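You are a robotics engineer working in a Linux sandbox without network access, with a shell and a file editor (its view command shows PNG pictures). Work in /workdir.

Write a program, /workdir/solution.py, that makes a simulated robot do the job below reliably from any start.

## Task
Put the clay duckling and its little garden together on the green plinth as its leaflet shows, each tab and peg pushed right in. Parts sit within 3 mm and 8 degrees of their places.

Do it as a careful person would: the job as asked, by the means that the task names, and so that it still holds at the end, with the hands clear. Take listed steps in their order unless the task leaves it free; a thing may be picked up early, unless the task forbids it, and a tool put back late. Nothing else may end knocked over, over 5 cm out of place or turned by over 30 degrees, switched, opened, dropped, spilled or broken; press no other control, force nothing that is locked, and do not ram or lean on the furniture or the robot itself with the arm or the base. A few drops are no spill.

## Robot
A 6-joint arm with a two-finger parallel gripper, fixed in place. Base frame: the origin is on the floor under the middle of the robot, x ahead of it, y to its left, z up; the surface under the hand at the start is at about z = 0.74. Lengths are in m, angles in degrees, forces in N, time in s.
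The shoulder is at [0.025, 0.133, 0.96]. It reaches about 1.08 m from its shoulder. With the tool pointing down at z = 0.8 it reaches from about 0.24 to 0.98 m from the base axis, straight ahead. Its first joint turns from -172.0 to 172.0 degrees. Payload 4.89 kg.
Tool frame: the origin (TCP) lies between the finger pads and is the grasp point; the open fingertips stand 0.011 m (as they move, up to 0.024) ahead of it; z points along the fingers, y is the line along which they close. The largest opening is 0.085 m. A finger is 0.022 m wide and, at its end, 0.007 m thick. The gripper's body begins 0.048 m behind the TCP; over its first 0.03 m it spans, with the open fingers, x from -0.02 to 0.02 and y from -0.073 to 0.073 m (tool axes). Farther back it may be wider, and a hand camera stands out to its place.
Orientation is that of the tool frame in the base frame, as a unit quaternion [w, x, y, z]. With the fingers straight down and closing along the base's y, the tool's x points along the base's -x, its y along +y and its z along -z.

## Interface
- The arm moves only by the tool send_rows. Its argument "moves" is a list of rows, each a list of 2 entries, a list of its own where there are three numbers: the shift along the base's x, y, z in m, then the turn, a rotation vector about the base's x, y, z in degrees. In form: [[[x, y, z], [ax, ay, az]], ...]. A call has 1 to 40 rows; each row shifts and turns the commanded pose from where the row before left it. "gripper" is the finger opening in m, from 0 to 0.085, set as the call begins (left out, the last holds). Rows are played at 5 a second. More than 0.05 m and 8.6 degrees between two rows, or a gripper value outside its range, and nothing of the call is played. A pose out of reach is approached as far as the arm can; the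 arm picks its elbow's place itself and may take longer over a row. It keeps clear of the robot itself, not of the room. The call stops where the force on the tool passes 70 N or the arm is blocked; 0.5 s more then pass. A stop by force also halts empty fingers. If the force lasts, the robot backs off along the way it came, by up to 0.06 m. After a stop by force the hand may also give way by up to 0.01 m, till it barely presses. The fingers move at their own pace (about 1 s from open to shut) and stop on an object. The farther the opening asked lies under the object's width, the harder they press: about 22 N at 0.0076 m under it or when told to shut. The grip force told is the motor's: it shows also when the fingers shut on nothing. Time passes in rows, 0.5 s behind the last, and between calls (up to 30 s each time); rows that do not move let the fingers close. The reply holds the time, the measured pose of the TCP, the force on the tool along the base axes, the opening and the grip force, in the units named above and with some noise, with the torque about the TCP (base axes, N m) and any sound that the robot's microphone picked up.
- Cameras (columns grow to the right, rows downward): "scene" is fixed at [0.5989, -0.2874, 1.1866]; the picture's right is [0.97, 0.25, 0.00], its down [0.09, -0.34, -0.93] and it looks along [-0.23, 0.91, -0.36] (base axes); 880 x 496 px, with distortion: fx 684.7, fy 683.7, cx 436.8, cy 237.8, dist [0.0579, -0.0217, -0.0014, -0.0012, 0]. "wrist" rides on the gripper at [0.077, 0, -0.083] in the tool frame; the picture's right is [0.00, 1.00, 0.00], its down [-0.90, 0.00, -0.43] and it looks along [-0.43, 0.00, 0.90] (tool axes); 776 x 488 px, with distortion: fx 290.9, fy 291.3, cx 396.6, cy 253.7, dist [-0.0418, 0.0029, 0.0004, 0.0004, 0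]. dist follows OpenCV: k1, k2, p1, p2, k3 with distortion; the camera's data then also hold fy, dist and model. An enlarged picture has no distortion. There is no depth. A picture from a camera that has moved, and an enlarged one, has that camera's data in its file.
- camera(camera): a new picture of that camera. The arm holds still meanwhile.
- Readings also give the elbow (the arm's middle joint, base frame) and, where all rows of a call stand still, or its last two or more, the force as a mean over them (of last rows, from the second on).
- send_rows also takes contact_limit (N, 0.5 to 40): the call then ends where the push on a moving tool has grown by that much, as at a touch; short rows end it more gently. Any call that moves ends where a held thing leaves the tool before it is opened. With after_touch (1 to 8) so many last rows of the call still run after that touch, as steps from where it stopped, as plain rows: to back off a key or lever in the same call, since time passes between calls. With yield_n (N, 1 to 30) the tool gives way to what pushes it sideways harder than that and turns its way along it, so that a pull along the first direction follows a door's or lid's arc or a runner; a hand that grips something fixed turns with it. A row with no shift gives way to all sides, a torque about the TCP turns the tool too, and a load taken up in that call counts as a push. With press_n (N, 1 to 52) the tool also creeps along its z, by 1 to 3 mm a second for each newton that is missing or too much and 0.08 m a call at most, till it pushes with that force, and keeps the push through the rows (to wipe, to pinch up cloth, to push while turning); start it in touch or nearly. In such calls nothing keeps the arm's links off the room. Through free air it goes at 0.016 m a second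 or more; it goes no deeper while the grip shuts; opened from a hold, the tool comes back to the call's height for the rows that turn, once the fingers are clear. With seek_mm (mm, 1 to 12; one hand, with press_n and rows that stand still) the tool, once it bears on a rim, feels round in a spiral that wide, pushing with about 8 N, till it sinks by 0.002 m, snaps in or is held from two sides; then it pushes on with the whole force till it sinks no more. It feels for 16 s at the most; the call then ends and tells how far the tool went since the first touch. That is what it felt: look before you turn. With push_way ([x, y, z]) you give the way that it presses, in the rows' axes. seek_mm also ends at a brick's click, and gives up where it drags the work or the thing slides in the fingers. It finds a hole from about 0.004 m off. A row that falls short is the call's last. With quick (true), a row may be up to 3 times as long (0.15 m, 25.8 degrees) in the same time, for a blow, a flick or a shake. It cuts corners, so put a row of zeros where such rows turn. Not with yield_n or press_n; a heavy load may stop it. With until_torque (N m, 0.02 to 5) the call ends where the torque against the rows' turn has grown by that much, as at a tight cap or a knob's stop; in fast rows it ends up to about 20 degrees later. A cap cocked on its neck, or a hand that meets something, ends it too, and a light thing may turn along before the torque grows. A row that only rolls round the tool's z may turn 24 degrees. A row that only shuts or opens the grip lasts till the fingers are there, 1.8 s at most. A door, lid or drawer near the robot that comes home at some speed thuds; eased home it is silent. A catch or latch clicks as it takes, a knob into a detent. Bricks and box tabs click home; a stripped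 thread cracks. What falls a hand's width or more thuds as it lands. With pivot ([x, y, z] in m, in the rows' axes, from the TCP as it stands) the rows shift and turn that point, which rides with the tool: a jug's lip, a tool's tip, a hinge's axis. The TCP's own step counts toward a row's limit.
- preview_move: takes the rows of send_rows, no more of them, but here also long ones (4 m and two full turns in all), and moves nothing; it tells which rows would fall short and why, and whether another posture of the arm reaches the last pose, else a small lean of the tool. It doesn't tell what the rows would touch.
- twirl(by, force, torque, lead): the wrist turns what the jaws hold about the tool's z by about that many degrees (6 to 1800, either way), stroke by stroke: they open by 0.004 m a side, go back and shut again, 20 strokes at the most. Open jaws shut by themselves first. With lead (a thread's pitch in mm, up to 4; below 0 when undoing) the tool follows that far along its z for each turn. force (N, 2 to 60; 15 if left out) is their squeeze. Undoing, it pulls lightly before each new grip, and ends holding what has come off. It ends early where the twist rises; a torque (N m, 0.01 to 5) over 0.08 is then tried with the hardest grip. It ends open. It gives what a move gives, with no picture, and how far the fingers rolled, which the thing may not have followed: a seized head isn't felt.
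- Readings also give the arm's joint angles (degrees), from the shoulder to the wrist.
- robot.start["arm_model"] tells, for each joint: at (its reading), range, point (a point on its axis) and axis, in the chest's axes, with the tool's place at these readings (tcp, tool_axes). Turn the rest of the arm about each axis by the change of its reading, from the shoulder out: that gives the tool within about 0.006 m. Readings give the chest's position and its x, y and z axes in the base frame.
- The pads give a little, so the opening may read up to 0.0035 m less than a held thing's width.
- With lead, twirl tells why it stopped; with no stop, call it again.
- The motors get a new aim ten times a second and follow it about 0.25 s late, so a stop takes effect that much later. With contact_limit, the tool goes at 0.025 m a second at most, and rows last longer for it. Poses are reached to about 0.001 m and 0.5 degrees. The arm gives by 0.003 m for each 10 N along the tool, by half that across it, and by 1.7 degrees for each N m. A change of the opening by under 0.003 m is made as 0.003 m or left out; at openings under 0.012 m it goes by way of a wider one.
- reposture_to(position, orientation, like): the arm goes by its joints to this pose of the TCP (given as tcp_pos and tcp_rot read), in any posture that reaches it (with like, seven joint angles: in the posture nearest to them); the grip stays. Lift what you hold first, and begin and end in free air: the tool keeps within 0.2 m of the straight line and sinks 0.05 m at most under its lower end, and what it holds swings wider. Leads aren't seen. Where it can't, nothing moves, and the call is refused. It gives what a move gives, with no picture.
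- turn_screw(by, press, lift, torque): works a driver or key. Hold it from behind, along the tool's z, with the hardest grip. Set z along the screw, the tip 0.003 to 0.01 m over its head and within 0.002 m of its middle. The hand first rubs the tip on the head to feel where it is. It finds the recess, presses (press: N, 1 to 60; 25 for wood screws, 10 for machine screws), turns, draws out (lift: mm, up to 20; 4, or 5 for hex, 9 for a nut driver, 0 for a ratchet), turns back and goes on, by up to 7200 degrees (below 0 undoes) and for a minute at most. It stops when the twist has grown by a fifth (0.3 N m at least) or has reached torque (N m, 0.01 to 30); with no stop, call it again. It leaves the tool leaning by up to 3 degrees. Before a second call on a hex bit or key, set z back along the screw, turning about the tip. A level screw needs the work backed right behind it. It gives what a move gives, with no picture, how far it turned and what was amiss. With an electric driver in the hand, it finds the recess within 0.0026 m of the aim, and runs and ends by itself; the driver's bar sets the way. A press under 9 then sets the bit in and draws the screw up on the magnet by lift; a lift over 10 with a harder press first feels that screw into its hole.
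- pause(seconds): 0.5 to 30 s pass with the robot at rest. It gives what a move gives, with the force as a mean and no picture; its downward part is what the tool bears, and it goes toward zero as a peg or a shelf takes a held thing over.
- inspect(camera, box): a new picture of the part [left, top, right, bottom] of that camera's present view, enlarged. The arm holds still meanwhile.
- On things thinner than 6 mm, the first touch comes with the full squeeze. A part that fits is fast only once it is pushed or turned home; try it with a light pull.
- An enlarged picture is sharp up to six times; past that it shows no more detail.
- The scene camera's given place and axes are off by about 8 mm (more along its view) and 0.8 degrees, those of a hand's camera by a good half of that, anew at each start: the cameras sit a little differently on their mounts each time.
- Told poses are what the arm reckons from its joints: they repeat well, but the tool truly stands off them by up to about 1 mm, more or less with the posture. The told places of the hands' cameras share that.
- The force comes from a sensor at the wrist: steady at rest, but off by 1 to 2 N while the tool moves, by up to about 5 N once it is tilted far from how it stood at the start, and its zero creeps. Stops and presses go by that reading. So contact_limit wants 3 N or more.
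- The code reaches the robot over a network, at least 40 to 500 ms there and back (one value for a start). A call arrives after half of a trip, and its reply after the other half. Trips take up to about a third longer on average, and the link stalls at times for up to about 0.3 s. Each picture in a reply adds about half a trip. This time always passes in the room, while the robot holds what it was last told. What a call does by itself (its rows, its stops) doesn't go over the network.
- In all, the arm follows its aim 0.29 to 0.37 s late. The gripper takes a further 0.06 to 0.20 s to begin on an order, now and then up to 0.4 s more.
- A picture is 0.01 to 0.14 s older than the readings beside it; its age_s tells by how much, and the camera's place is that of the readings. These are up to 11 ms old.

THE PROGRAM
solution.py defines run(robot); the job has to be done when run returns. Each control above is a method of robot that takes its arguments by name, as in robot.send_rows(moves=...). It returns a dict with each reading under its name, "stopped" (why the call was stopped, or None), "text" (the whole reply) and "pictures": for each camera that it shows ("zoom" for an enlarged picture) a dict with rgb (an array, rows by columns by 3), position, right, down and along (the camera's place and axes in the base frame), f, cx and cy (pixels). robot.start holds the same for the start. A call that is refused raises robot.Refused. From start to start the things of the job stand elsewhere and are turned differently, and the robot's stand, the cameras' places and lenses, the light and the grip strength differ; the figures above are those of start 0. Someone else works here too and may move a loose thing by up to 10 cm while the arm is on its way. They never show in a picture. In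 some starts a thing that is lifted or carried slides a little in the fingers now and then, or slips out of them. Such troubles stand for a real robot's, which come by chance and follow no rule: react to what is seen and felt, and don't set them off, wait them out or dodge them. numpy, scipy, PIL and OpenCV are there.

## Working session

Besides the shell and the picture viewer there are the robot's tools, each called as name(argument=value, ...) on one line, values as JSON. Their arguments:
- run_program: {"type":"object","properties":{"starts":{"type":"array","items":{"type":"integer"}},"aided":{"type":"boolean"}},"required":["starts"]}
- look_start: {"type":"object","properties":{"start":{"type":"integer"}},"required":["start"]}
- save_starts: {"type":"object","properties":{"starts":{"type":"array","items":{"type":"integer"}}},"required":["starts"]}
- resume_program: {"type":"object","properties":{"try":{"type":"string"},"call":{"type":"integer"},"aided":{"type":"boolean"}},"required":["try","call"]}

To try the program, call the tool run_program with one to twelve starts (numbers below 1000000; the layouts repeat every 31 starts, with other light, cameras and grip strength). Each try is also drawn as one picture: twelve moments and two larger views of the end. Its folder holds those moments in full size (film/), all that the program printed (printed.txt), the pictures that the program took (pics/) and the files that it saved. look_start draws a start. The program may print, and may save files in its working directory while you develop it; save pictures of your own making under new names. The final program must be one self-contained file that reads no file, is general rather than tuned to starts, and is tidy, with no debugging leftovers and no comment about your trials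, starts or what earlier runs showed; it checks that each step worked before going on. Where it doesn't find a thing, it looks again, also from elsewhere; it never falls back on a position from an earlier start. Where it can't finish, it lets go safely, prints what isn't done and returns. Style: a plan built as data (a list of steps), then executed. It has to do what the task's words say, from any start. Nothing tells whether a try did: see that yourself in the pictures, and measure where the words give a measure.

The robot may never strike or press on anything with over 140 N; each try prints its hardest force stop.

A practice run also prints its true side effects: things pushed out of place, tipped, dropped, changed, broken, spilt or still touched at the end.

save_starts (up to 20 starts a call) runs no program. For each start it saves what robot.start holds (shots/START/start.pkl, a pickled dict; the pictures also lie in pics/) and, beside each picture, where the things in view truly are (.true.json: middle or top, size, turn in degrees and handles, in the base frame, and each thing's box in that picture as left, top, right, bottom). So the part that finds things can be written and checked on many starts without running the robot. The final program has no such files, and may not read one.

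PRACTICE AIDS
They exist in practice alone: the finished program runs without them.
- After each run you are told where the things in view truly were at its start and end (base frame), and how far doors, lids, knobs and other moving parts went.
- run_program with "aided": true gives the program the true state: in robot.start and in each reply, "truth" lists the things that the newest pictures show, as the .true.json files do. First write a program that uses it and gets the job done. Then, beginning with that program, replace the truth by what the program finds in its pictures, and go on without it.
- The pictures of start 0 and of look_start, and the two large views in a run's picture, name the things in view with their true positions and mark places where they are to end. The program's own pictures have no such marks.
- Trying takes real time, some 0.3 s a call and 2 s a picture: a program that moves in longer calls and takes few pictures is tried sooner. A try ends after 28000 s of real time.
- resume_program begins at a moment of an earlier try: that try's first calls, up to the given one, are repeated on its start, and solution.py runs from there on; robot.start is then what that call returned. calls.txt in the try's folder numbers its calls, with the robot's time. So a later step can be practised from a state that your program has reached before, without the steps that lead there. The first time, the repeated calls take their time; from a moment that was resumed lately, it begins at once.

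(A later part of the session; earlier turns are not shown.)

```bash
cd /workdir && cat src/k_build.py
```

```text
# ---------------------------------------------------------------- handling the parts

def lying(part, attitude, spot):
    """The part's pose in that attitude, with its middle over a spot and its lowest point on the table."""
    T = pose(attitude[:3, :3])
    middle = apply(T, part.shape.middle)
    return shift([spot[0] - middle[0], spot[1] - middle[1], TABLE - apply(T, part.shape.points)[:, 2].min()]) @ T


class Handler(Workplace):
    """Chooses grips, takes parts, sees how they sit in the fingers and lays them down.

    The retreat is the pose to draw back to if something goes wrong in a narrow place.  Spurned are the grips that went
    wrong in this step; detours counts how often in a row its part was laid down to be gripped anew, strokes how often
    it was raked.
    """
    PIVOTS = [np.eye(4)] + [turn(Y, a) for a in (-30, -14, 14, 30)] + [turn(a, b) for a in (X, Z) for b in (-14, 14)]

    def __init__(self, robot):
        super().__init__(robot)
        self.grasp = self.width = self.lay_up = self.retreat = None
        self.spurned, self.detours, self.strokes = [], 0, 0

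    def host(self, step):
        return next(t for t in [self.plinth, *self.built] if t.part is step.host)

    def goals(self, step):
        """All poses in which the step's part sits right."""
        return self.host(step).pose @ step.seat @ step.part.turns

    # ------------------------------------------------------------ planning

    def clearings(self, thing):
        """The three roomiest spots on the table, where the robot's mast is not in the arm's way."""
        spots = self.on_mat(np.arange(-0.16, 0.29, 0.04), np.arange(-0.26, 0.01, 0.04))
        room = self.obstacles([thing]).room(spots + 0.01 * Z)
        merit, chosen = np.minimum(room, 0.13) - 0.1 * np.linalg.norm(spots - self.on_mat([0.08], [-0.16]), axis=1), []
        merit -= 0.004 * np.maximum(12 - past_mast(joints_for(frames(np.tile(Y, (len(spots), 1)), -Z, spots))), 0)
        for _ in range(3):
            chosen.append(spots[merit.argmax()])
            merit[np.linalg.norm(spots - chosen[-1], axis=1) < 0.06] -= 0.03
        return chosen

    def onward_costs(self, step, laid, obstacles):
        """For poses of the step's part on the table that differ only in place and heading: the cost of going on."""
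        things = [Thing(step.part, T) for T in laid[:24:8]]
        picked = [picks(thing, pinches(thing, step.part.grip), obstacles, self.spurned) for thing in things]
        grasp = best_grasp([*map(np.concatenate, zip(*picked))], self.goals(step), 0, step.depth, obstacles)
        if grasp is None:
            return np.full(len(laid), 40.0)
        T = laid @ grasp.pose
        gap = obstacles.gap(T, grasp.width, grasp.slack, STANDOFF)
        costs = awkwardness(T) + awkwardness(T @ shift(-STANDOFF * Z)) + tightness(gap)
        return np.minimum(grasp.cost + costs - min(costs.min(), 40), 40)

    def stages(self, thing, up, step=None):
        """Poses for laying down a part that lay with that side up, and what each costs with a view to the step.

        Stood on the tip of its stem, a part would topple and roll away.
        """
        part, obstacles, spots = thing.part, self.obstacles([thing]), self.clearings(thing)
        due = step is not None and part is step.part
        rests = [min(part.turns[:, :3, :3] @ rest, key=lambda r: angle(r, up)) for rest in part.rests]
        goals, costs = [], []
        for rest in [up] + [rest for rest in rests if due and angle(rest, up) > 8]:
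            attitudes = [turn(Z, yaw) @ align(rest, Z) for yaw in range(0, 360, 15)]
            laid = np.array([lying(part, attitude, spot) for spot in spots for attitude in attitudes])
            onward = self.onward_costs(step, laid, obstacles) if due else np.zeros(len(laid))
            onward += 1.5 * (rest is not up) + 10 * (len(part.stems) > 0 and rest[2] > 0.95)
            for short in [0] + [a for a in (15, 30, 45, 60) if a < angle(rest, up) - 30]:
                tipped = turn(np.cross(up, rest), short) if short else np.eye(4)
                poses = np.array([lying(part, T @ tipped, apply(T, part.shape.middle)) for T in laid])
                for drop in (0, 3, 8):
                    goals.append(shift(drop * MM * Z) @ poses)
                    costs.append(onward + drop / 2 + short / 4)
        return np.concatenate(goals), np.concatenate(costs)

    def grasp_for(self, thing, step, bearable):
        """The best grip on a thing: for the step's seat, or for laying it where it is handier or out of the way.

        Laying it down may cost only so much more than the handiest pose would.
        """
        obstacles, options, toll = self.obstacles([thing]), [], 1 + 4 * self.detours
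        stages = cache(lambda: self.stages(thing, thing.pose[2, :3], step))

        def within(cost):
            return any(grasp and grasp.cost < cost for grasp in options)

        def staged(picked):
            goals, costs = stages()
            grasp = best_grasp(picked, goals, costs + toll, 0, obstacles)
            return grasp if grasp and grasp.cost < costs.min() + toll + bearable else None

        picked = picks(thing, pinches(thing, thing.part.grip), obstacles, self.spurned)
        if thing.part is step.part:
            options.append(best_grasp(picked, self.goals(step), 0, step.depth, obstacles))
        if len(picked[0]) and not within(toll + 3):
            options.append(staged(picked))
        if not within(toll + 9):
            options.append(staged(picks(thing, makeshifts(thing), obstacles, self.spurned)))
        return min(filter(None, options), key=lambda grasp: grasp.cost, default=None)

    @staticmethod
    def hand_room(points, obstacles):
        """How far the hand, over points on the table, is from tall things and from the end of its easy reach."""
        return np.minimum(obstacles.room(points + 0.1 * Z), EASY_REACH - np.hypot(*(points - SHOULDER).T[:2]))

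    def stroke_for(self, thing):
        """The best stroke of the fingertips that draws a thing toward more room: where it begins, and its way."""
        obstacles, options = self.obstacles([thing]), []
        ways = np.vstack([length * heading(np.arange(0, 360, 15)) for length in (0.025, 0.05)])
        tracks = [*thing.middle[:2], TABLE + 0.01] + np.multiply.outer(np.linspace(0, 1, 5), ways)
        low, high = np.swapaxes([(obstacles.room(at), self.hand_room(at, obstacles)) for at in tracks], 0, 1)
        room = np.minimum(low, high / 2)
        gain = (room[-1] - room[0]) * (low.min(0) > min(low[0, 0] - MM, 0.015))
        for k in np.argsort(-gain)[:6]:
            T, cost = raking_pose(thing, ways[k], obstacles, self.chance)
            if gain[k] > 4 * MM and cost < np.inf:
                options.append((cost - gain[k] / (4 * MM), T, ways[k]))
        return min(options, key=lambda option: option[0])[1:] if options else None

    def choose(self, wanted, step):
        """What to move, with a grip or else a stroke: the wanted thing, or a neighbour in the fingers' way.

        As long as no grip is found, the fingers are given more and more leeway.
        """
        nearest = sorted(self.loose, key=lambda t: np.linalg.norm(t.middle - wanted.middle))
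        for bearable, thing in itertools.product((28, np.inf), nearest):
            if np.linalg.norm(thing.middle - wanted.middle) < 0.08:
                grasp = self.grasp_for(thing, step, bearable)
                cornered = self.hand_room(thing.middle[None], self.obstacles([thing]))[0] < 0.06
                poor = not grasp or (cornered and grasp.risk > 5.5 and grasp.cost > 10 + 4 * self.strokes)
                stroke = self.stroke_for(thing) if poor else None
                self.leeway = min(self.leeway + 0.8 * MM * (not grasp), 6 * MM)
                if grasp or stroke:
                    return thing, grasp, stroke
        raise Setback(f'the {wanted.part.name} cannot be gripped')

    def as_held(self, goals, surcharges, depth):
        """The best of the goals for the part as it sits in the hand."""
        held = np.array([inv(self.hold)]), np.array([self.width]), np.zeros(1), np.zeros(1)
        return best_grasp(held, goals, surcharges, depth, self.obstacles(), allowance=1.5 * MM)

    # ------------------------------------------------------------ taking and laying down

    def ground_under(self, thing):
        """The height of the flat top that the thing lies on."""
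        tops = [t.pose[2, 3] + t.part.shape.corners[0][:, 2].max() for t in [self.plinth, *self.blocks]
                if t.distance(thing.middle * [1, 1, 0] + (TABLE + 0.01) * Z) < 0]
        return max(tops, default=TABLE)

    def rake(self, thing, T, way):
        """Sets the shut fingertips down behind a part, or on its back, and draws it along the table."""
        above = shift((apply(thing.pose, thing.part.shape.points)[:, 2].max() - TABLE + 5 * MM) * Z) @ T
        self.go(above @ shift(-0.015 * Z), 0)
        self.retreat, self.arm.tare, thing.near = self.arm.aim, self.arm.force, False
        self.arm.line(above, 0.004, contact_limit=3)
        self.arm.feel(-Z, (self.arm.pose - T)[2, 3] + 2 * MM, 2)
        self.arm.move_by(way, 0.003, touching=True, contact_limit=8)
        self.arm.move_by((self.retreat - self.arm.aim)[2, 3] * Z, 0.008)
        self.retreat, self.strokes = None, self.strokes + 1

    def holding(self):
        """Whether the fingers stand on something about as wide as was planned."""
        return max(self.grasp.width - 6 * MM, 2.5 * MM) < self.arm.opening < self.grasp.width + 3 * MM

    def take(self, thing, grasp):
        """Grips the part where a last look shows it; the fingertips feel for the ground if they come near to it."""
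        T, noted, name = thing.pose @ grasp.pose, thing.middle, thing.part.name
        self.grasp, self.lay_up, clearness = grasp, thing.pose[2, :3], thing.score
        self.go(T @ shift(-STANDOFF * Z), grasp.width + grasp.slack)
        fit([thing], [(1, 2, 3)], [self.picture('wrist', noted, 0.045)], (3, 2, 1.5, 1, 0.7))
        if thing.score < 0.4 * clearness or np.linalg.norm(thing.middle - noted) > 3 * MM:
            raise Setback(f'the {name} is not where it was')
        T = shift((thing.middle - noted) * [1, 1, 0]) @ T
        self.retreat, self.arm.tare = self.arm.aim, self.arm.force
        self.arm.line(T @ shift(-1.5 * MM * Z), 0.004, contact_limit=4)
        if np.linalg.norm((self.arm.pose - T)[:3, 3]) > 4 * MM:
            raise Setback(f'the fingers met something beside the {name}')
        self.arm.line(T, touching=True)
        spare = hand_bottom(T[None], np.array([grasp.width]), grasp.slack)[0] - self.ground_under(thing)
        if spare < 2 * MM:
            self.arm.feel(-Z, max(spare, 0) + 2.5 * MM, 1.2)
            borne = (self.arm.force - self.arm.tare)[2]
            self.arm.move_by((max(spare, 0) + 0.3 * MM * borne) * Z, touching=True)
        self.arm.grip(grasp.width - SQUEEZE)
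        if not self.holding():
            self.arm.grip(grasp.width + grasp.slack)
            raise Setback(f'the fingers missed the {name}')
        self.loose.remove(thing)
        self.held, self.hold, self.leeway = thing, inv(self.arm.pose) @ thing.pose, 0.0
        self.width = np.clip(grasp.width, self.arm.opening, self.arm.opening + 2 * MM)

    def lift(self):
        """Lifts the held part clear and sees how it sits in the hand."""
        self.disengage()
        self.retreat = None
        if not self.see_hold():
            raise Setback(f'the {self.held.part.name} has turned in the fingers')

    def see_hold(self, views=None):
        """Finds the held part in the views, even if it has turned or slid a little; tells whether that worked."""
        views = views or [self.picture('wrist', self.carried().middle, 0.045)]
        held, trials = self.held, []
        for pivot in self.PIVOTS:
            held.pose = self.arm.pose @ pivot @ self.hold
            fit([held], [(2, 10, 10)], views, (4, 3, 2, 1.5, 1, 0.7))
            trials.append((held.evidence + (0 if trials else 3 * MM), held.score, held.pose))
        _, held.score, held.pose = max(trials, key=lambda trial: trial[0])
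        seen = held.score > 0.24 and self.holding()
        if seen:
            self.note_hold()
        return seen

    def note_hold(self):
        """Takes over the pose in which the held part was seen; a turn that doesn't show stays as it was."""
        hold = inv(self.arm.pose) @ self.held.pose
        if self.held.part.blind:
            hold[:3, :3] = (align(self.hold[:3, 2], hold[:3, 2]) @ self.hold)[:3, :3]
        self.hold = hold
        self.carried()

    def read_socket(self):
        """Shows the held part's underside to the fixed camera and notes how the socket in it is turned."""
        camera = View(self.robot.start['pictures']['scene'], self.mounts['scene'])
        spots = self.on_mat((-0.1, 0, 0.1, 0.2), (-0.25, -0.15), (0.09, 0.14, 0.2))
        spots = spots[camera.shows(camera.project(spots), 40)]
        k, tilt, aside, spin = map(np.ravel, np.meshgrid(range(len(spots)), np.radians([55, 65, 75, 85]),
                                                         range(-30, 31, 15), np.radians(range(0, 360, 20))))
        sight = unit(camera.eye - spots[k])
        under = heading(bearing(sight.T) + aside) * np.sin(tilt)[:, None] - np.outer(np.cos(tilt), Z)
        across = np.outer(np.cos(spin), Z) + np.sin(spin)[:, None] * np.cross(Z, under)
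        T = frames(across, -under, spots[k]) @ inv(self.hold)
        cost = 6 * (1 - (under * sight).sum(1)) + 3 * spots[k, 2] + np.linalg.norm(camera.eye - spots[k], axis=1)
        cost += awkwardness(T) + np.nan_to_num(abs(joints_for(T) - joints_for(self.arm.aim)).max(1)) / 200
        cost += self.chance.random(len(T)) * min(self.setbacks, 5) * 0.4
        cost[self.obstacles().gap(T, self.width, held=self.held_beads()) < 15 * MM] = np.inf
        if not np.isfinite(cost).any():
            raise Setback(f'there is no place to show the {self.held.part.name}')
        self.go(T[cost.argmin()])
        view = self.picture('scene', self.carried().middle, 0.04)
        fit([self.held], [(5, 2, 2)], [view], (7, 5, 3, 2, 1))
        yaw = socket_turn(self.held, view)
        if yaw is None:
            raise Setback(f'the socket of the {self.held.part.name} is not to be seen')
        socket = inv(self.arm.pose @ self.hold) @ self.held.pose @ turn(Z, yaw)
        self.hold = self.hold @ turn(Z, bearing(socket[:3, 0]))

    def let_go(self):
        """Opens the fingers a little and draws them back; gives the part, which is loose again."""
        thing, self.held, self.retreat = self.carried(), None, None
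        self.loose.append(thing)
        roomy = self.obstacles([thing]).gap(self.arm.pose[None], self.width, 2 * LETTING_GO, STANDOFF)[0] > MM
        self.arm.grip(self.width + LETTING_GO * (1 + roomy))
        self.arm.line(self.arm.aim @ shift(-STANDOFF * Z), 0.008)
        return thing

    def lay_down(self, step=None):
        """Lays the held part on a free spot: as it suits the step best, or else just as it was taken."""
        grasp = step and self.as_held(*self.stages(self.held, self.lay_up, step), 0)
        stride = 0.004 if grasp else 0.002
        if not grasp:
            self.hold = inv(self.grasp.pose)
            grasp = self.as_held(*self.stages(self.held, self.lay_up), 0)
        if not grasp:
            raise Setback(f'there is no place to lay the {self.held.part.name}')
        T = grasp.goal @ grasp.pose
        self.go(shift(0.025 * Z) @ T)
        self.retreat, self.arm.tare = self.arm.aim, self.arm.force
        self.arm.line(shift(3 * MM * Z) @ T, stride, contact_limit=3)
        self.arm.feel(-Z, (self.arm.pose - T)[2, 3] + 2.5 * MM, 1.0)
        self.let_go().near = False

    def regain(self, step=None):
        """Draws back from a narrow place and empties the hand; looks over the table if a part or the plinth is lost."""
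        retreat, self.retreat = self.retreat, None
        if retreat is not None or self.held is not None:
            self.arm.line(self.arm.aim if retreat is None else retreat, 0.005)
        if self.held is not None and self.arm.opening < max(self.grasp.width - SQUEEZE, 0) + MM:
            self.held, self.outdated = None, True
        if self.outdated:
            self.survey()
        if self.held is not None:
            self.lay_down(step if self.see_hold() else None)


# ---------------------------------------------------------------- building

class Builder(Handler):
    """Carries out steps: finds the part, takes it, grips it anew if need be, sets it in and checks its seat."""
    ATTEMPTS = 30
    FUMBLES = [np.eye(4), *[shift(way * MM) for way in (1.6 * Y, -1.6 * Y, 2 * X, -2 * X)], turn(Z, 7), turn(Z, -7)]
    ASKEW = 14

    def seat_error(self, step, thing):
        """How far the part stands out of its seat, how far beside it (m), and by what angle it is turned."""
        seat = self.goals(step)[0]
        x, y, z = apply(inv(seat), thing.middle) - apply(min(step.part.turns, key=lambda S: turn_between(
            seat @ S, thing.pose)), step.part.shape.middle)
        return z, np.hypot(x, y), step.part.turn_between(thing.pose, seat)

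    def seated(self, step, thing):
        out, beside, turned = self.seat_error(step, thing)
        return thing.score > 0.35 and abs(out) < 2.3 * MM and beside < 3 * MM and turned < self.ASKEW

    def sight(self, point):
        """Views of a point on the model from both cameras, with the plinth's pose brought up to date."""
        lower = 0.65 * point + 0.35 * apply(self.plinth.pose, 22 * MM * Z)
        views = [self.picture('wrist', point, 0.06), self.picture('scene', lower, 0.09)]
        if not self.follow(self.plinth, views):
            self.outdated = True
            raise Setback('the plinth is not where it was')
        return views

    def compare(self, step, thing, views):
        """Fits a part and its host together."""
        host = self.host(step)
        fit([thing, host], [(1.5, 6, 6), (0.5, 0.05, 0.3) if host is self.plinth else (1, 0.5, 3)], views,
            (2, 1.5, 1, 0.7, 0.6))
        if thing.part.ball:
            swivel(thing, views, 5 * MM)

    def sits(self, step, thing, views):
        """Whether the views, or else two more from near, show the part in its seat."""
        noted = inv(self.plinth.pose) @ thing.pose
        self.compare(step, thing, views)
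        if not self.seated(step, thing):
            views = self.examine(thing)
            thing.pose = self.plinth.pose @ noted
            self.compare(step, thing, views)
        return self.seated(step, thing)

    def before_hole(self, step, distance, fumble=np.eye(4)):
        """The tool's pose that holds the part so far before its hole."""
        attitude = self.carried().pose
        goal = min(self.goals(step), key=lambda goal: turn_between(goal, attitude))
        if step.part.round:
            goal = pose((align(attitude[:3, 2], goal[:3, 2]) @ attitude)[:3, :3], goal[:3, 3])
        return goal @ fumble @ shift((step.depth + distance) * Z) @ inv(self.hold)

    def seating(self, step):
        """How the part, as it sits in the hand, gets to its seat, or so near that it slides home."""
        grasp = self.as_held(self.goals(step) @ shift(2 * MM * Z), 0, step.depth - 2 * MM)
        if not grasp:
            raise Setback(f'the {step.part.name} cannot be set in as it is held')
        return grasp

    def line_up(self, step):
        """Brings the held part before its hole, looking at both from above and twice from near."""
        grasp = self.seating(step)
        approach = inv(self.plinth.pose) @ grasp.goal @ shift((step.depth + APPROACH) * Z) @ grasp.pose
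        above = np.array([shift(height * Z) @ self.plinth.pose @ approach for height in (0.06, 0.03, 0)])
        self.go(above[np.minimum(self.obstacles().gap(above, self.width, held=self.held_beads()), 8 * MM).argmax()])
        self.sight(apply(grasp.goal, step.depth * Z))
        self.go(self.plinth.pose @ approach)
        self.retreat = self.arm.aim
        for distance in (5 * MM, 2 * MM):
            views = self.sight(self.carried().pose[:3, 3])
            if not self.see_hold(views):
                raise Setback(f'the {step.part.name} has turned in the fingers')
            self.compare(step, self.held, views)
            self.note_hold()
            self.seating(step)
            self.arm.line(self.before_hole(step, distance), 0.004, contact_limit=4)

    def way_in(self, step):
        """The direction of the step's hole, and how hard to push along it without shoving the plinth (N)."""
        inward = -self.goals(step)[0][:3, 2]
        return inward, 7 if inward[2] < -0.9 else 3.2

    def enter(self, step):
        """Feels the held part into the mouth of its hole; if it meets the rim, it is tried a little to each side."""
        (inward, push), way = self.way_in(step), min(step.depth + 2 * MM, 9.5 * MM)
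        self.arm.tare = self.arm.force
        for fumble in self.FUMBLES:
            if fumble is not self.FUMBLES[0]:
                self.arm.line(self.before_hole(step, 2 * MM, fumble))
            gone = self.arm.feel(inward, way, push)
            if gone > way - 2.2 * MM:
                return
            self.arm.move_by(-(gone + 2 * MM) * inward)
        raise Setback(f'the {step.part.name} does not go in')

    def press_home(self, step):
        """Pushes the held part along its hole till it bears; if it sticks fast on the way, it is left there."""
        def way_left():
            return self.seat_error(step, self.carried())[0]

        inward, push = self.way_in(step)
        if way_left() > 15 * MM:
            self.arm.move_by((way_left() - 4 * MM) * inward, 0.005, touching=True, contact_limit=push)
        self.arm.feel(inward, way_left() + 4 * MM, push)
        if way_left() > min(6 * MM, step.depth / 2):
            self.arm.move_by(-4 * MM * inward, touching=True)
            if np.linalg.norm(self.arm.force - self.arm.tare) < 4:
                raise Setback(f'the {step.part.name} does not go right in')

    def attempt(self, step):
        """Makes one move toward the step's end; gives the part once it sits."""
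        wanted = self.find(step.part, self.goals(step)[0][:3, 3])
        if self.seated(step, wanted):
            return wanted
        thing, grasp, stroke = self.choose(wanted, step)
        if stroke:
            return self.rake(thing, *stroke)
        out, beside, turned = self.seat_error(step, thing)
        in_hole = thing is wanted and out < step.depth - 2 * MM and beside < 5 * MM
        self.take(thing, grasp)
        outward, way = -self.way_in(step)[0], step.depth - out + 6 * MM
        if in_hole:
            self.retreat = shift(way * outward) @ self.arm.aim
        if not in_hole or turned > self.ASKEW:
            if in_hole:
                self.arm.feel(outward, way, 12)
            self.lift()
            if np.linalg.norm((grasp.goal - self.goals(step)[0])[:3, 3]) > 0.02:
                self.detours += thing is wanted
                self.spurned.append(grasp.pose)
                return self.lay_down(step)
            if thing.part.blind:
                self.read_socket()
            self.line_up(step)
            self.enter(step)
        self.press_home(step)
        self.let_go()
        if not self.sits(step, thing, self.sight(thing.middle)):
            raise Setback(f'the {step.part.name} does not sit right')
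        return thing

    def carry_out(self, step):
        """Tries a step till its part sits; tells whether it does.  Whatever goes wrong counts as a setback."""
        self.setbacks, self.detours, self.strokes, self.leeway, self.spurned = 0, 0, 0, 0.0, []
        for _ in range(self.ATTEMPTS):
            try:
                self.regain(step)
                self.grasp = None
                thing = self.attempt(step)
            except Exception as setback:
                print(f'{step.name}: {setback}')
                self.setbacks, self.detours = self.setbacks + 1, 0
                self.spurned += [self.grasp.pose] if self.grasp else []
                continue
            if thing is not None:
                self.loose.remove(thing)
                self.done[step.name] = thing
                return True
        return False

    def review(self):
        """Looks the model over from all sides; a part that has come loose counts as not set in."""
        views = []
        for _ in range(4):
            views.append(self.view_from_near(self.plinth.middle, 0.27, 0.1, 36, views, self.plinth))
        self.follow(self.plinth, views)
        for step in reversed(PLAN):
            threaded = step.depth > 20 * MM
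            if not threaded and not self.sits(step, self.done[step.name], views):
                print(f'{step.name}: it has come loose')
                self.loose.append(self.done.pop(step.name))

    def withdraw(self):
        """Lays down what the hand holds and takes it up and away from the model."""
        self.outdated = False
        self.regain()
        if self.mat is not None:
            self.view_from_near(apply(self.mat.pose, self.HUB), 0.36, tilt=0)

    def persist(self, action):
        """Does what isn't a step, with a few tries."""
        for _ in range(3):
            try:
                return action()
            except Exception as setback:
                print(setback)
                self.setbacks += 1

    def open_steps(self):
        return [step for step in PLAN if step.name not in self.done]

    def build(self):
        """Carries out the open steps in their order; tells whether all worked."""
        return all(self.carry_out(step) for step in self.open_steps())


def run(robot):
    builder = Builder(robot)
    if builder.build():
        builder.persist(builder.review)
        builder.build()
    builder.persist(builder.withdraw)
    missing = [step.name for step in builder.open_steps()]
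    print(f"Not done: {', '.join(missing)}." if missing else 'The duckling and its garden are built.')
```

```bash
cd /workdir && awk '/attempt left wing/{f=1} /attempt tail/{f=0} f' runs/035_start2256/log.txt | cut -c1-230 | head -90
```

```text
#484 t1152 == attempt left wing
#488 t1162 follow (0.0s) True drilled block s0.86 t0.0 y135.0 d[ 0.24  0.48 -0.24] r[ 0.   -0.   -0.09]
#488 t1162 find (3.1s) wing s0.79 t83.1 y-87.8 r16 [e[ 0.5  0.4 -0. ] t83 y-88.0]
#488 t1162 grasp_for (3.3s) wing cost 27.1/11.5 w45.0 lean 22>23 goal z0.744 t83 y[ 0.21 -0.18  0.96]
#488 t1162 stroke_for (2.2s) wing way[-25.  -43.3   0. ] z[-0.14  0.53 -0.84] y[-0.22  0.81  0.54] at[-296.22   77.68    5.82]
#512 t1216 feel (0.1s) gone 20.7/20.7: 1.0:0.3/0.5 2.0:0.0/0.4 2.9:0.1/0.7 3.7:0.4/0.5 4.9:0.3/0.7 5.6:0.3/0.9 6.9:0.3/0.7 8.0:0.2/0.5 8.7:0.2/0.6 9.6:0.0/0.4 10.8:0.2/1.1 11.8:0.1/0.6 12.9:0.4/0.6 13.7:0.6/0.7 14.7:0.8/0.5 14.7:0
#514 t1223 == attempt left wing
#518 t1233 follow (0.0s) True drilled block s0.91 t0.0 y135.0 d[-0.06  0.03  0.26] r[ 0.   -0.    0.02]
#522 t1245 follow (0.0s) True slotted block s0.98 t0.1 y135.0 d[ 0.52 -0.05 -0.02] r[ 0.   -0.    0.01]
#522 t1245 follow (0.0s) True drilled block s0.94 t0.0 y135.1 d[ 0.06 -0.02  0.16] r[ 0.   -0.    0.05]
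#522 t1245 find (6.3s) wing s0.83 t83.0 y-88.6 r16 [e[ 0.9 -0.2  0.6] t83 y-89.0]
#522 t1245 grasp_for (2.9s) wing cost 19.1/7.8 w21.7 lean 6>25 goal z0.761 t102 y[ 0.92 -0.38  0.  ]
#522 t1245 stroke_for (4.4s) wing way[-17.68 -17.68   0.  ] z[ 0.    0.45 -0.89] y[0.   0.89 0.45] at[-280.79   35.83    6.5 ]
#545 t1299 feel (0.1s) gone 22.1/21.3: 1.2:0.0/0.4 1.9:-0.2/0.7 2.9:-0.2/0.8 4.1:-0.5/0.9 5.1:-0.3/1.0 6.1:-0.5/0.6 6.9:-0.6/0.8 9.1:-0.4/0.2 10.1:-0.1/0.3 11.0:-0.3/0.2 12.2:0.1/0.4 12.9:-0.1/0.5 14.0:-0.3/0.2 15.0:-0.5/0.4 16.1:
#547 t1304 == attempt left wing
#551 t1314 follow (0.0s) True slotted block s0.97 t0.1 y135.0 d[-0.03  0.04  0.15] r[0.   0.   0.01]
#551 t1314 follow (0.0s) True drilled block s0.96 t0.0 y135.1 d[-0.1   0.03  0.01] r[ 0. -0. -0.]
#551 t1314 find (3.0s) wing s0.82 t83.2 y-89.5 r17 [e[0.9 0.2 0.8] t83 y-90.0]
#551 t1314 grasp_for (2.9s) wing cost 16.2/7.4 w10.0 lean 5>25 goal z0.756 t102 y[ 0.92 -0.38  0.  ]
#559 t1342 feel (0.0s) gone 0.6/2.9: 0.0:0.2/0.3 0.5:0.9/0.2 0.6:2.5/0.1
#561 t1346 take (0.1s) opening 9.6
#563 t1349 see_hold (0.2s) True wing s0.44 t85.3 y-90.8 r16 [e[ 1.2 -0.   2.1] t83 y-92.0] d[-0.43 -0.01 -1.08] r[0.92 1.77 0.37]
#563 t1349 as_held (0.0s) cost 7.2
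#570 t1372 feel (0.0s) gone 2.0/5.5: 0.0:-0.0/0.1 0.9:0.2/0.1 2.0:0.3/0.4 2.0:2.7/0.6
#572 t1376 lay_down (2.3s) wing s0.44 t102.2 y38.0 r6 [e[-0.5  0.9  2.1] t97 y40.0]
#572 t1376 == attempt left wing
#576 t1384 find (3.9s) wing s0.71 t97.2 y39.9 r-12 [e[0.7 0.7 0.7] t97 y40.0]
#576 t1384 grasp_for (2.8s) wing cost 9.1/9.0 w22.4 lean 60>24 goal z0.791 t61 y[0.99 0.13 0.  ]
#580 t1403 feel (0.0s) gone 0.0/2.5: 
#582 t1406 take (0.1s) opening 22.3
#584 t1409 see_hold (0.2s) True wing s0.53 t96.9 y41.6 r-11 [e[ 1.1  0.6 -0.2] t97 y42.0] d[0.01 0.38 0.32] r[ 0.8  -0.18 -1.83]
#584 t1409 as_held (0.0s) cost 0.1
#587 t1418 follow (0.0s) True plinth s0.86 t0.0 y-52.4 [e[0.1 0.7 0.3] t0 y-52.0] d[-0.79  0.22  0.07] r[ 0.    0.   -0.01]
#590 t1422 follow (0.0s) True plinth s0.85 t0.0 y-52.4 [e[0.2 0.7 0.2] t0 y-52.0] d[ 0.09 -0.01 -0.16] r[0. 0. 0.]
#590 t1422 see_hold (0.2s) True wing s0.71 t61.3 y-143.0 r-1 [e[0.  0.4 0.8] t61 y-143.0] d[-0.2  -0.98 -0.01] r[0.64 0.03 0.55]
#590 t1422 compare (0.0s) wing s0.69 t61.4 y-143.1 r-1 [e[0.  0.5 0.7] t61 y-143.0] | body s0.47 t1.1 y-52.9 [e[0.8 0.6 0.6] t0 y-52.0] err 36.3 1.6 0.9
#590 t1422 as_held (0.0s) cost 0.1
#593 t1426 follow (0.0s) True plinth s0.88 t0.0 y-52.4 [e[0.5 0.6 0.2] t0 y-52.0] d[ 0.3  -0.15  0.06] r[ 0.    0.   -0.02]
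#593 t1426 see_hold (0.3s) True wing s0.69 t61.3 y-142.2 r1 [e[0.7 0.  0.4] t61 y-143.0] d[ 0.54 -0.05 -0.16] r[-1.17  0.5  -1.52]
#593 t1426 compare (0.1s) wing s0.65 t61.3 y-142.1 r1 [e[0.7 0.  0.3] t61 y-143.0] | body s0.48 t1.0 y-53.0 [e[1.  0.5 0.6] t0 y-52.0] err 19.0 0.2 1.8
#593 t1426 as_held (0.0s) cost 0.1
#601 t1442 feel (0.0s) gone 9.4/9.5: 2.0:0.1/0.4 3.6:-0.0/0.4 4.4:-0.2/0.5 5.6:2.1/1.2 7.2:0.8/0.5 8.1:0.2/0.9 9.4:0.2/0.5
#604 t1447 feel (0.0s) gone 1.8/10.9: 0.9:0.9/0.5 1.4:2.6/1.3 1.8:3.5/1.1
#608 t1452 follow (0.0s) True plinth s0.86 t0.0 y-52.4 [e[0.4 0.8 0.4] t0 y-52.0] d[-0.09  0.19  0.16] r[ 0.  0. -0.]
#608 t1452 compare (0.1s) wing s0.71 t66.4 y-141.0 r-0 [e[0.9 0.8 1.5] t67 y-141.0] | body s0.50 t0.9 y-53.8 [e[0.1 0.6 0.9] t0 y-53.0] err 4.1 1.5 6.1
#612 t1462 follow (0.0s) True plinth s0.90 t0.0 y-52.5 [e[0.3 0.8 0.3] t0 y-52.0] d[-0.14  0.09 -0.15] r[ 0.    0.   -0.02]
#612 t1462 compare (0.1s) wing s0.76 t66.4 y-140.8 r-0 [e[0.8 0.9 1.3] t67 y-141.0] | body s0.55 t0.9 y-53.3 [e[0.2 0.6 0.6] t0 y-53.0] err 4.3 1.3 6.1
PRINT left wing: the wing does not sit right
#612 t1462 == attempt left wing
#616 t1470 follow (0.0s) True plinth s0.91 t0.0 y-52.5 [e[0.3 0.8 0.4] t0 y-52.0] d[ 0.02 -0.03  0.11] r[ 0.    0.   -0.02]
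#616 t1470 find (3.2s) wing s0.81 t66.9 y-140.6 r-0 [e[0.9 0.8 1.2] t67 y-141.0]
#616 t1470 grasp_for (1.1s) wing cost 1.1/1.1 w22.6 lean 0>6 goal z0.791 t61 y[-1.  0.  0.]
#621 t1491 take (0.1s) opening 22.3
#623 t1494 feel (0.0s) gone 0.3/8.0: 0.3:2.6/0.7 0.3:4.0/0.5
#627 t1498 follow (0.0s) True plinth s0.88 t0.1 y-52.4 [e[0.7 0.7 0.1] t0 y-52.0] d[ 0.4  -0.06 -0.25] r[0.   0.01 0.04]
#627 t1498 compare (0.1s) wing s0.76 t66.8 y-141.8 r-0 [e[0.8 0.6 1.2] t66 y-142.0] | body s0.61 t0.7 y-54.1 [e[0.7 0.5 0.5] t0 y-53.0] err 3.9 1.4 6.5
#631 t1509 follow (0.0s) True plinth s0.90 t0.0 y-52.5 [e[0.7 0.6 0.2] t0 y-52.0] d[ 0.   -0.19  0.07] r[-0.    0.   -0.02]
#631 t1509 compare (0.1s) wing s0.75 t66.4 y-142.1 r-1 [e[0.9 0.4 1. ] t66 y-142.0] | body s0.56 t0.6 y-53.1 [e[0.8 0.1 0.5] t0 y-53.0] err 3.9 1.2 5.9
PRINT left wing: the wing does not sit right
#631 t1509 == attempt left wing
#635 t1518 follow (0.0s) True plinth s0.92 t0.1 y-52.5 [e[0.6 0.5 0.4] t0 y-52.0] d[-0.09 -0.01  0.17] r[ 0.    0.   -0.01]
#635 t1518 find (3.4s) wing s0.80 t66.2 y-141.8 r-0 [e[0.8 0.4 1.5] t66 y-142.0]
#635 t1518 grasp_for (1.2s) wing cost 1.7/1.5 w22.6 lean 38>32 goal z0.791 t61 y[1. 0. 0.]
#640 t1540 take (0.3s) opening 22.3
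#642 t1544 feel (0.0s) gone 0.3/8.5: 0.2:1.4/0.9 0.3:4.5/1.6
#646 t1548 follow (0.0s) True plinth s0.87 t0.1 y-52.4 [e[0.3 0.7 0.3] t0 y-52.0] d[-0.31  0.2  -0.09] r[0.   0.   0.03]
#646 t1548 compare (0.1s) wing s0.75 t66.2 y-141.8 r0 [e[-0.   0.6  1. ] t66 y-142.0] | body s0.51 t0.4 y-53.7 [e[0.4 0.8 0.5] t0 y-53.0] err 3.3 1.2 6.1
#650 t1558 follow (0.0s) True plinth s0.89 t0.1 y-52.4 [e[0.2 0.6 0.2] t0 y-52.0] d[-0.13 -0.09 -0.04] r[ 0.  0. -0.]
#650 t1558 compare (0.1s) wing s0.75 t65.6 y-142.0 r-1 [e[-0.   0.5  1.2] t66 y-142.0] | body s0.60 t0.3 y-53.3 [e[0.4 0.7 0.5] t0 y-53.0] err 3.4 1.0 5.5
PRINT left wing: the wing does not sit right
#650 t1558 == attempt left wing
#654 t1567 follow (0.0s) True plinth s0.88 t0.1 y-52.5 [e[0.6 0.8 0.2] t0 y-52.0] d[ 0.36  0.14 -0.03] r[-0.   -0.   -0.01]
#654 t1567 find (3.5s) wing s0.77 t66.0 y-141.5 r1 [e[0.3 0.5 0.8] t66 y-142.0]
#654 t1567 grasp_for (1.1s) wing cost 3.9/3.9 w22.6 lean 0>6 goal z0.791 t60 y[-1.    0.02 -0.01]
#659 t1590 take (0.1s) opening 22.3
#661 t1593 feel (0.0s) gone 0.4/7.0: 0.3:3.2/0.7 0.4:4.1/0.8
#665 t1597 follow (0.0s) True plinth s0.88 t0.1 y-52.5 [e[0.8 0.5 0.1] t0 y-52.0] d[ 0.23 -0.24 -0.05] r[0. 0. 0.]
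#665 t1597 compare (0.1s) wing s0.77 t65.9 y-142.9 r0 [e[0.3 0.1 0.9] t66 y-143.0] | body s0.59 t0.2 y-54.1 [e[1.  0.5 0.5] t0 y-53.0] err 2.8 1.0 5.8
#669 t1608 follow (0.0s) True plinth s0.90 t0.1 y-52.5 [e[0.8 0.3 0.3] t0 y-52.0] d[-0.03 -0.2   0.2 ] r[-0.  0.  0.]
#669 t1608 compare (0.1s) wing s0.78 t66.1 y-143.1 r0 [e[ 0.3 -0.2  1. ] t66 y-143.0] | body s0.63 t0.1 y-53.7 [e[0.9 0.3 0.7] t0 y-53.0] err 2.5 1.0 6.0
PRINT left wing: the wing does not sit right
#669 t1608 == attempt left wing
#673 t1616 follow (0.0s) True plinth s0.92 t0.1 y-52.5 [e[0.8 0.4 0.4] t0 y-52.0] d[0.08 0.05 0.01] r[ 0.    0.   -0.02]
#673 t1616 find (3.1s) wing s0.79 t65.9 y-142.4 r1 [e[ 0.3 -0.1  0.6] t66 y-143.0]
#673 t1616 grasp_for (5.6s) wing cost 4.5/4.1 w22.6 lean 45>39 goal z0.791 t60 y[1. 0. 0.]
#679 t1644 take (0.2s) opening 22.3
#681 t1647 feel (0.0s) gone 0.2/6.8: 0.1:3.1/0.8 0.2:3.5/1.1
#685 t1651 follow (0.0s) True plinth s0.83 t0.1 y-52.5 [e[0.5 0.5 0.1] t0 y-52.0] d[-0.31  0.06 -0.23] r[0.   0.   0.02]
#685 t1651 compare (0.1s) wing s0.75 t65.9 y-142.7 r1 [e[-0.1  0.1  0.6] t65 y-143.0] | body s0.52 t0.1 y-53.9 [e[0.5 0.7 0.4] t0 y-53.0] err 2.5 1.1 6.0
#689 t1662 follow (0.0s) True plinth s0.93 t0.1 y-52.5 [e[0.6 0.5 0.4] t0 y-52.0] d[0.03 0.02 0.28] r[-0.   -0.   -0.04]
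```

```bash
cd /workdir && awk '/attempt right wing/{f=1} /attempt tail/{f=0} f' runs/035_start2253/log.txt | cut -c1-200 | grep -v "follow\|compare" | head -70
```

```text
#387 t826 == attempt right wing
#391 t836 find (3.7s) wing s0.80 t83.2 y-98.8 r16 [e[1.5 0.5 0.1] t83 y-99.0]
#391 t836 grasp_for (4.3s) wing cost 16.1/5.4 w22.3 lean 1>21 goal z0.756 t102 y[-0.97  0.26  0.  ]
#400 t862 feel (0.0s) gone 2.7/3.9: 0.8:0.0/0.3 1.9:0.1/0.2 2.6:1.0/0.3 2.6:1.0/0.3 2.7:3.2/0.7
PRINT right wing: the fingers missed the wing
#403 t866 == attempt right wing
#408 t876 find (4.0s) wing s0.79 t102.0 y-108.0 r-5 [e[0.9 0.2 1.3] t102 y72.0]
#408 t876 grasp_for (3.6s) wing cost 6.8/4.5 w22.5 lean 37>6 goal z0.790 t59 y[-0.99 -0.07  0.07]
#415 t899 feel (0.0s) gone 1.1/2.5: 1.1:0.4/1.5 1.1:2.2/0.9 1.1:2.7/0.9
#417 t902 take (0.2s) opening 22.8
#419 t905 see_hold (0.2s) True wing s0.70 t102.2 y-107.9 r-6 [e[ 0.3 -0.7  0.6] t102 y72.0] d[ 0.19 -0.61 -0.03] r[-0.67 -0.21  0.3 ]
#419 t905 as_held (0.0s) cost 0.0
#425 t915 see_hold (0.4s) True wing s0.63 t59.3 y-0.3 r0 [e[ 0.4  0.2 -0.6] t59 y-180.0] d[ 0.55 -0.29  0.23] r[-0.18 -0.05  0.03]
#425 t915 as_held (0.0s) cost 0.3
#428 t919 see_hold (0.3s) True wing s0.64 t59.3 y-0.1 r0 [e[ 0.8 -0.4  0.2] t59 y-180.0] d[ 0.04 -0.18  0.27] r[ 0.09 -0.06 -0.07]
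#428 t919 as_held (0.0s) cost 0.4
#436 t933 feel (0.0s) gone 9.4/9.5: 1.5:0.2/0.4 2.2:-0.8/0.4 4.0:0.0/0.9 5.9:0.5/0.3 6.6:0.3/0.2 8.1:0.5/0.5 9.4:0.2/0.4
#442 t942 feel (0.0s) gone 6.7/10.5: 1.4:-0.3/0.5 3.1:-0.3/0.8 4.4:0.3/0.9 5.4:0.1/1.0 6.7:2.0/0.4 6.7:4.0/1.5
#446 t946 == attempt left wing
#450 t961 find (3.0s) wing s0.58 t96.6 y107.8 r-10 [e[ 0.8 -0.3  0.7] t97 y108.0]
#450 t961 grasp_for (3.4s) wing cost 21.8/11.3 w44.8 lean 30>30 goal z0.753 t97 y[ 0.3  -0.06 -0.95]
#450 t961 stroke_for (4.4s) wing way[ 25.  -43.3   0. ] z[ 0.    0.63 -0.78] y[0.   0.78 0.63] at[-323.64 -124.27    8.09]
#470 t1006 feel (0.0s) gone 15.5/20.7: 0.9:1.3/0.2 2.1:1.1/0.6 2.1:1.0/0.7 2.9:0.8/0.4 4.0:0.1/0.6 5.0:0.3/1.1 5.9:0.3/0.7 6.7:0.1/0.7 8.0:0.2/0.7 9.0:0.1/0.9 9.8:0.5/0.5 10.8:0.3/0.3 11.8:-0.1/0.4 12
#472 t1013 == attempt left wing
#480 t1032 find (6.2s) wing s0.82 t83.3 y113.2 r17 [e[ 0.3  0.  -0. ] t83 y113.0]
#480 t1032 grasp_for (3.2s) wing cost 19.2/7.5 w43.9 lean 8>17 goal z0.761 t102 y[ 0.38 -0.   -0.93]
#480 t1032 stroke_for (5.7s) wing way[-43.3 -25.    0. ] z[ 0.    0.45 -0.89] y[-0.   -0.89 -0.45] at[-292.05 -106.76    6.44]
#503 t1089 feel (0.0s) gone 20.7/20.1: 0.9:0.3/0.4 2.0:0.3/0.3 2.7:0.3/0.5 3.8:-0.1/0.8 4.7:-0.1/0.8 5.6:0.1/0.8 6.7:-0.1/1.4 7.7:-0.2/1.0 8.6:-0.5/0.7 9.7:-0.7/0.5 11.6:-0.5/0.0 12.5:-0.7/0.4 13.6:-0
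#505 t1096 == attempt left wing
#513 t1117 find (5.6s) wing s0.80 t96.6 y135.1 r-10 [e[1.4 0.1 0.6] t97 y135.0]
#513 t1117 grasp_for (3.5s) wing cost 12.7/4.6 w45.8 lean 0>0 goal z0.750 t97 y[ 0.13 -0.09 -0.99]
PRINT left wing: the fingers missed the wing
#519 t1140 == attempt left wing
#524 t1150 find (3.4s) wing s0.71 t115.8 y-133.8 r-39 [e[ 1.  -0.6  0.9] t116 y-133.0]
#524 t1150 grasp_for (5.2s) wing cost 19.8/7.4 w41.8 lean 0>49 goal z0.761 t102 y[ 0.56 -0.01 -0.83]
PRINT left wing: the fingers missed the wing
#530 t1173 == attempt left wing
#535 t1184 find (2.9s) wing s0.72 t124.7 y-134.0 r-14 [e[ 0.3 -0.2  0.4] t125 y-134.0]
#535 t1184 grasp_for (7.6s) wing cost 11.2/4.0 w22.3 lean 0>0 goal z0.767 t125 y[ 0.96  0.28 -0.02]
PRINT left wing: the fingers missed the wing
#541 t1208 == attempt left wing
#546 t1222 find (3.3s) wing s0.79 t82.3 y-106.4 r-13 [e[ 1.2 -0.5  0.2] t82 y-106.0]
#546 t1222 grasp_for (3.4s) wing cost 16.6/5.8 w42.6 lean 0>0 goal z0.743 t82 y[ 0.51 -0.    0.86]
#557 t1251 feel (0.0s) gone 4.2/4.4: 0.9:0.4/0.2 0.9:0.4/0.2 1.9:0.2/1.1 2.9:0.2/0.7 3.9:0.1/1.1 3.9:0.1/1.0 4.2:1.7/0.6
PRINT left wing: the fingers missed the wing
#560 t1256 == attempt left wing
#565 t1269 find (3.8s) wing s0.79 t82.9 y-126.6 r17 [e[ 1.1 -0.5  0.6] t83 y-127.0]
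#565 t1269 grasp_for (3.5s) wing cost 17.8/6.3 w22.2 lean 8>16 goal z0.761 t102 y[ 0.96 -0.28 -0.02]
#573 t1296 feel (0.0s) gone 2.4/3.9: 1.3:0.3/0.6 1.2:0.3/0.6 2.2:0.3/0.2 2.4:2.4/0.4
PRINT left wing: the fingers missed the wing
#576 t1301 == attempt left wing
#581 t1311 find (3.1s) wing s0.81 t83.2 y-119.0 r16 [e[0.7 0.3 0.2] t83 y-119.0]
#581 t1311 grasp_for (3.4s) wing cost 21.1/9.4 w22.3 lean 8>15 goal z0.761 t102 y[ 0.96 -0.28 -0.02]
#588 t1332 feel (0.0s) gone 2.3/3.5: 0.8:0.4/0.2 1.9:0.5/0.4 2.3:2.1/0.5
#590 t1335 take (0.1s) opening 21.8
#592 t1337 see_hold (0.2s) True wing s0.77 t83.3 y-118.6 r18 [e[ 0.7 -0.5  0.8] t83 y-119.0] d[-0.2  -0.1  -0.09] r[-1.36 -0.04 -0.06]
#592 t1337 as_held (0.0s) cost 10.8
#603 t1366 feel (0.0s) gone 6.1/5.8: 0.9:0.3/0.9 0.9:0.3/1.0 2.2:0.2/1.2 3.2:0.3/0.8 3.2:0.4/0.9 4.0:0.5/0.8 5.0:0.0/0.7 5.0:-0.0/0.7 6.1:0.5/0.5
#605 t1370 lay_down (2.2s) wing s0.77 t102.2 y8.1 r6 [e[1.1 0.5 6.4] t102 y4.0]
#605 t1370 == attempt left wing
#609 t1377 find (3.2s) wing s0.68 t102.1 y4.0 r5 [e[ 1.2 -0.1  0.9] t102 y4.0]
#609 t1377 grasp_for (0.3s) wing cost 5.6/4.7 w22.5 lean 60>20 goal z0.790 t61 y[ 0.99 -0.1  -0.04]
#615 t1394 feel (0.0s) gone 1.2/2.5: 1.1:0.2/0.5 1.2:4.1/0.2
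#617 t1397 take (0.1s) opening 22.8
#619 t1400 see_hold (0.2s) True wing s0.46 t101.3 y3.4 r3 [e[ 0.3 -0.1  0.3] t101 y4.0] d[-0.27  1.61  0.41] r[ 0.51 -0.48  2.05]
#619 t1400 as_held (0.0s) cost 0.1
#625 t1412 see_hold (0.3s) True wing s0.70 t60.6 y179.0 r-1 [e[ 0.8 -0.4 -0.1] t61 y179.0] d[-0.08 -1.67  0.28] r[ 0.58 -0.29  0.38]
#625 t1412 as_held (0.0s) cost 0.1
#628 t1416 see_hold (0.3s) True wing s0.72 t60.9 y179.1 r-0 [e[ 1.  -0.3 -0.3] t61 y179.0] d[-0.01  0.27 -0.18] r[0.17 0.12 0.4 ]
#628 t1416 as_held (0.0s) cost 0.1
```

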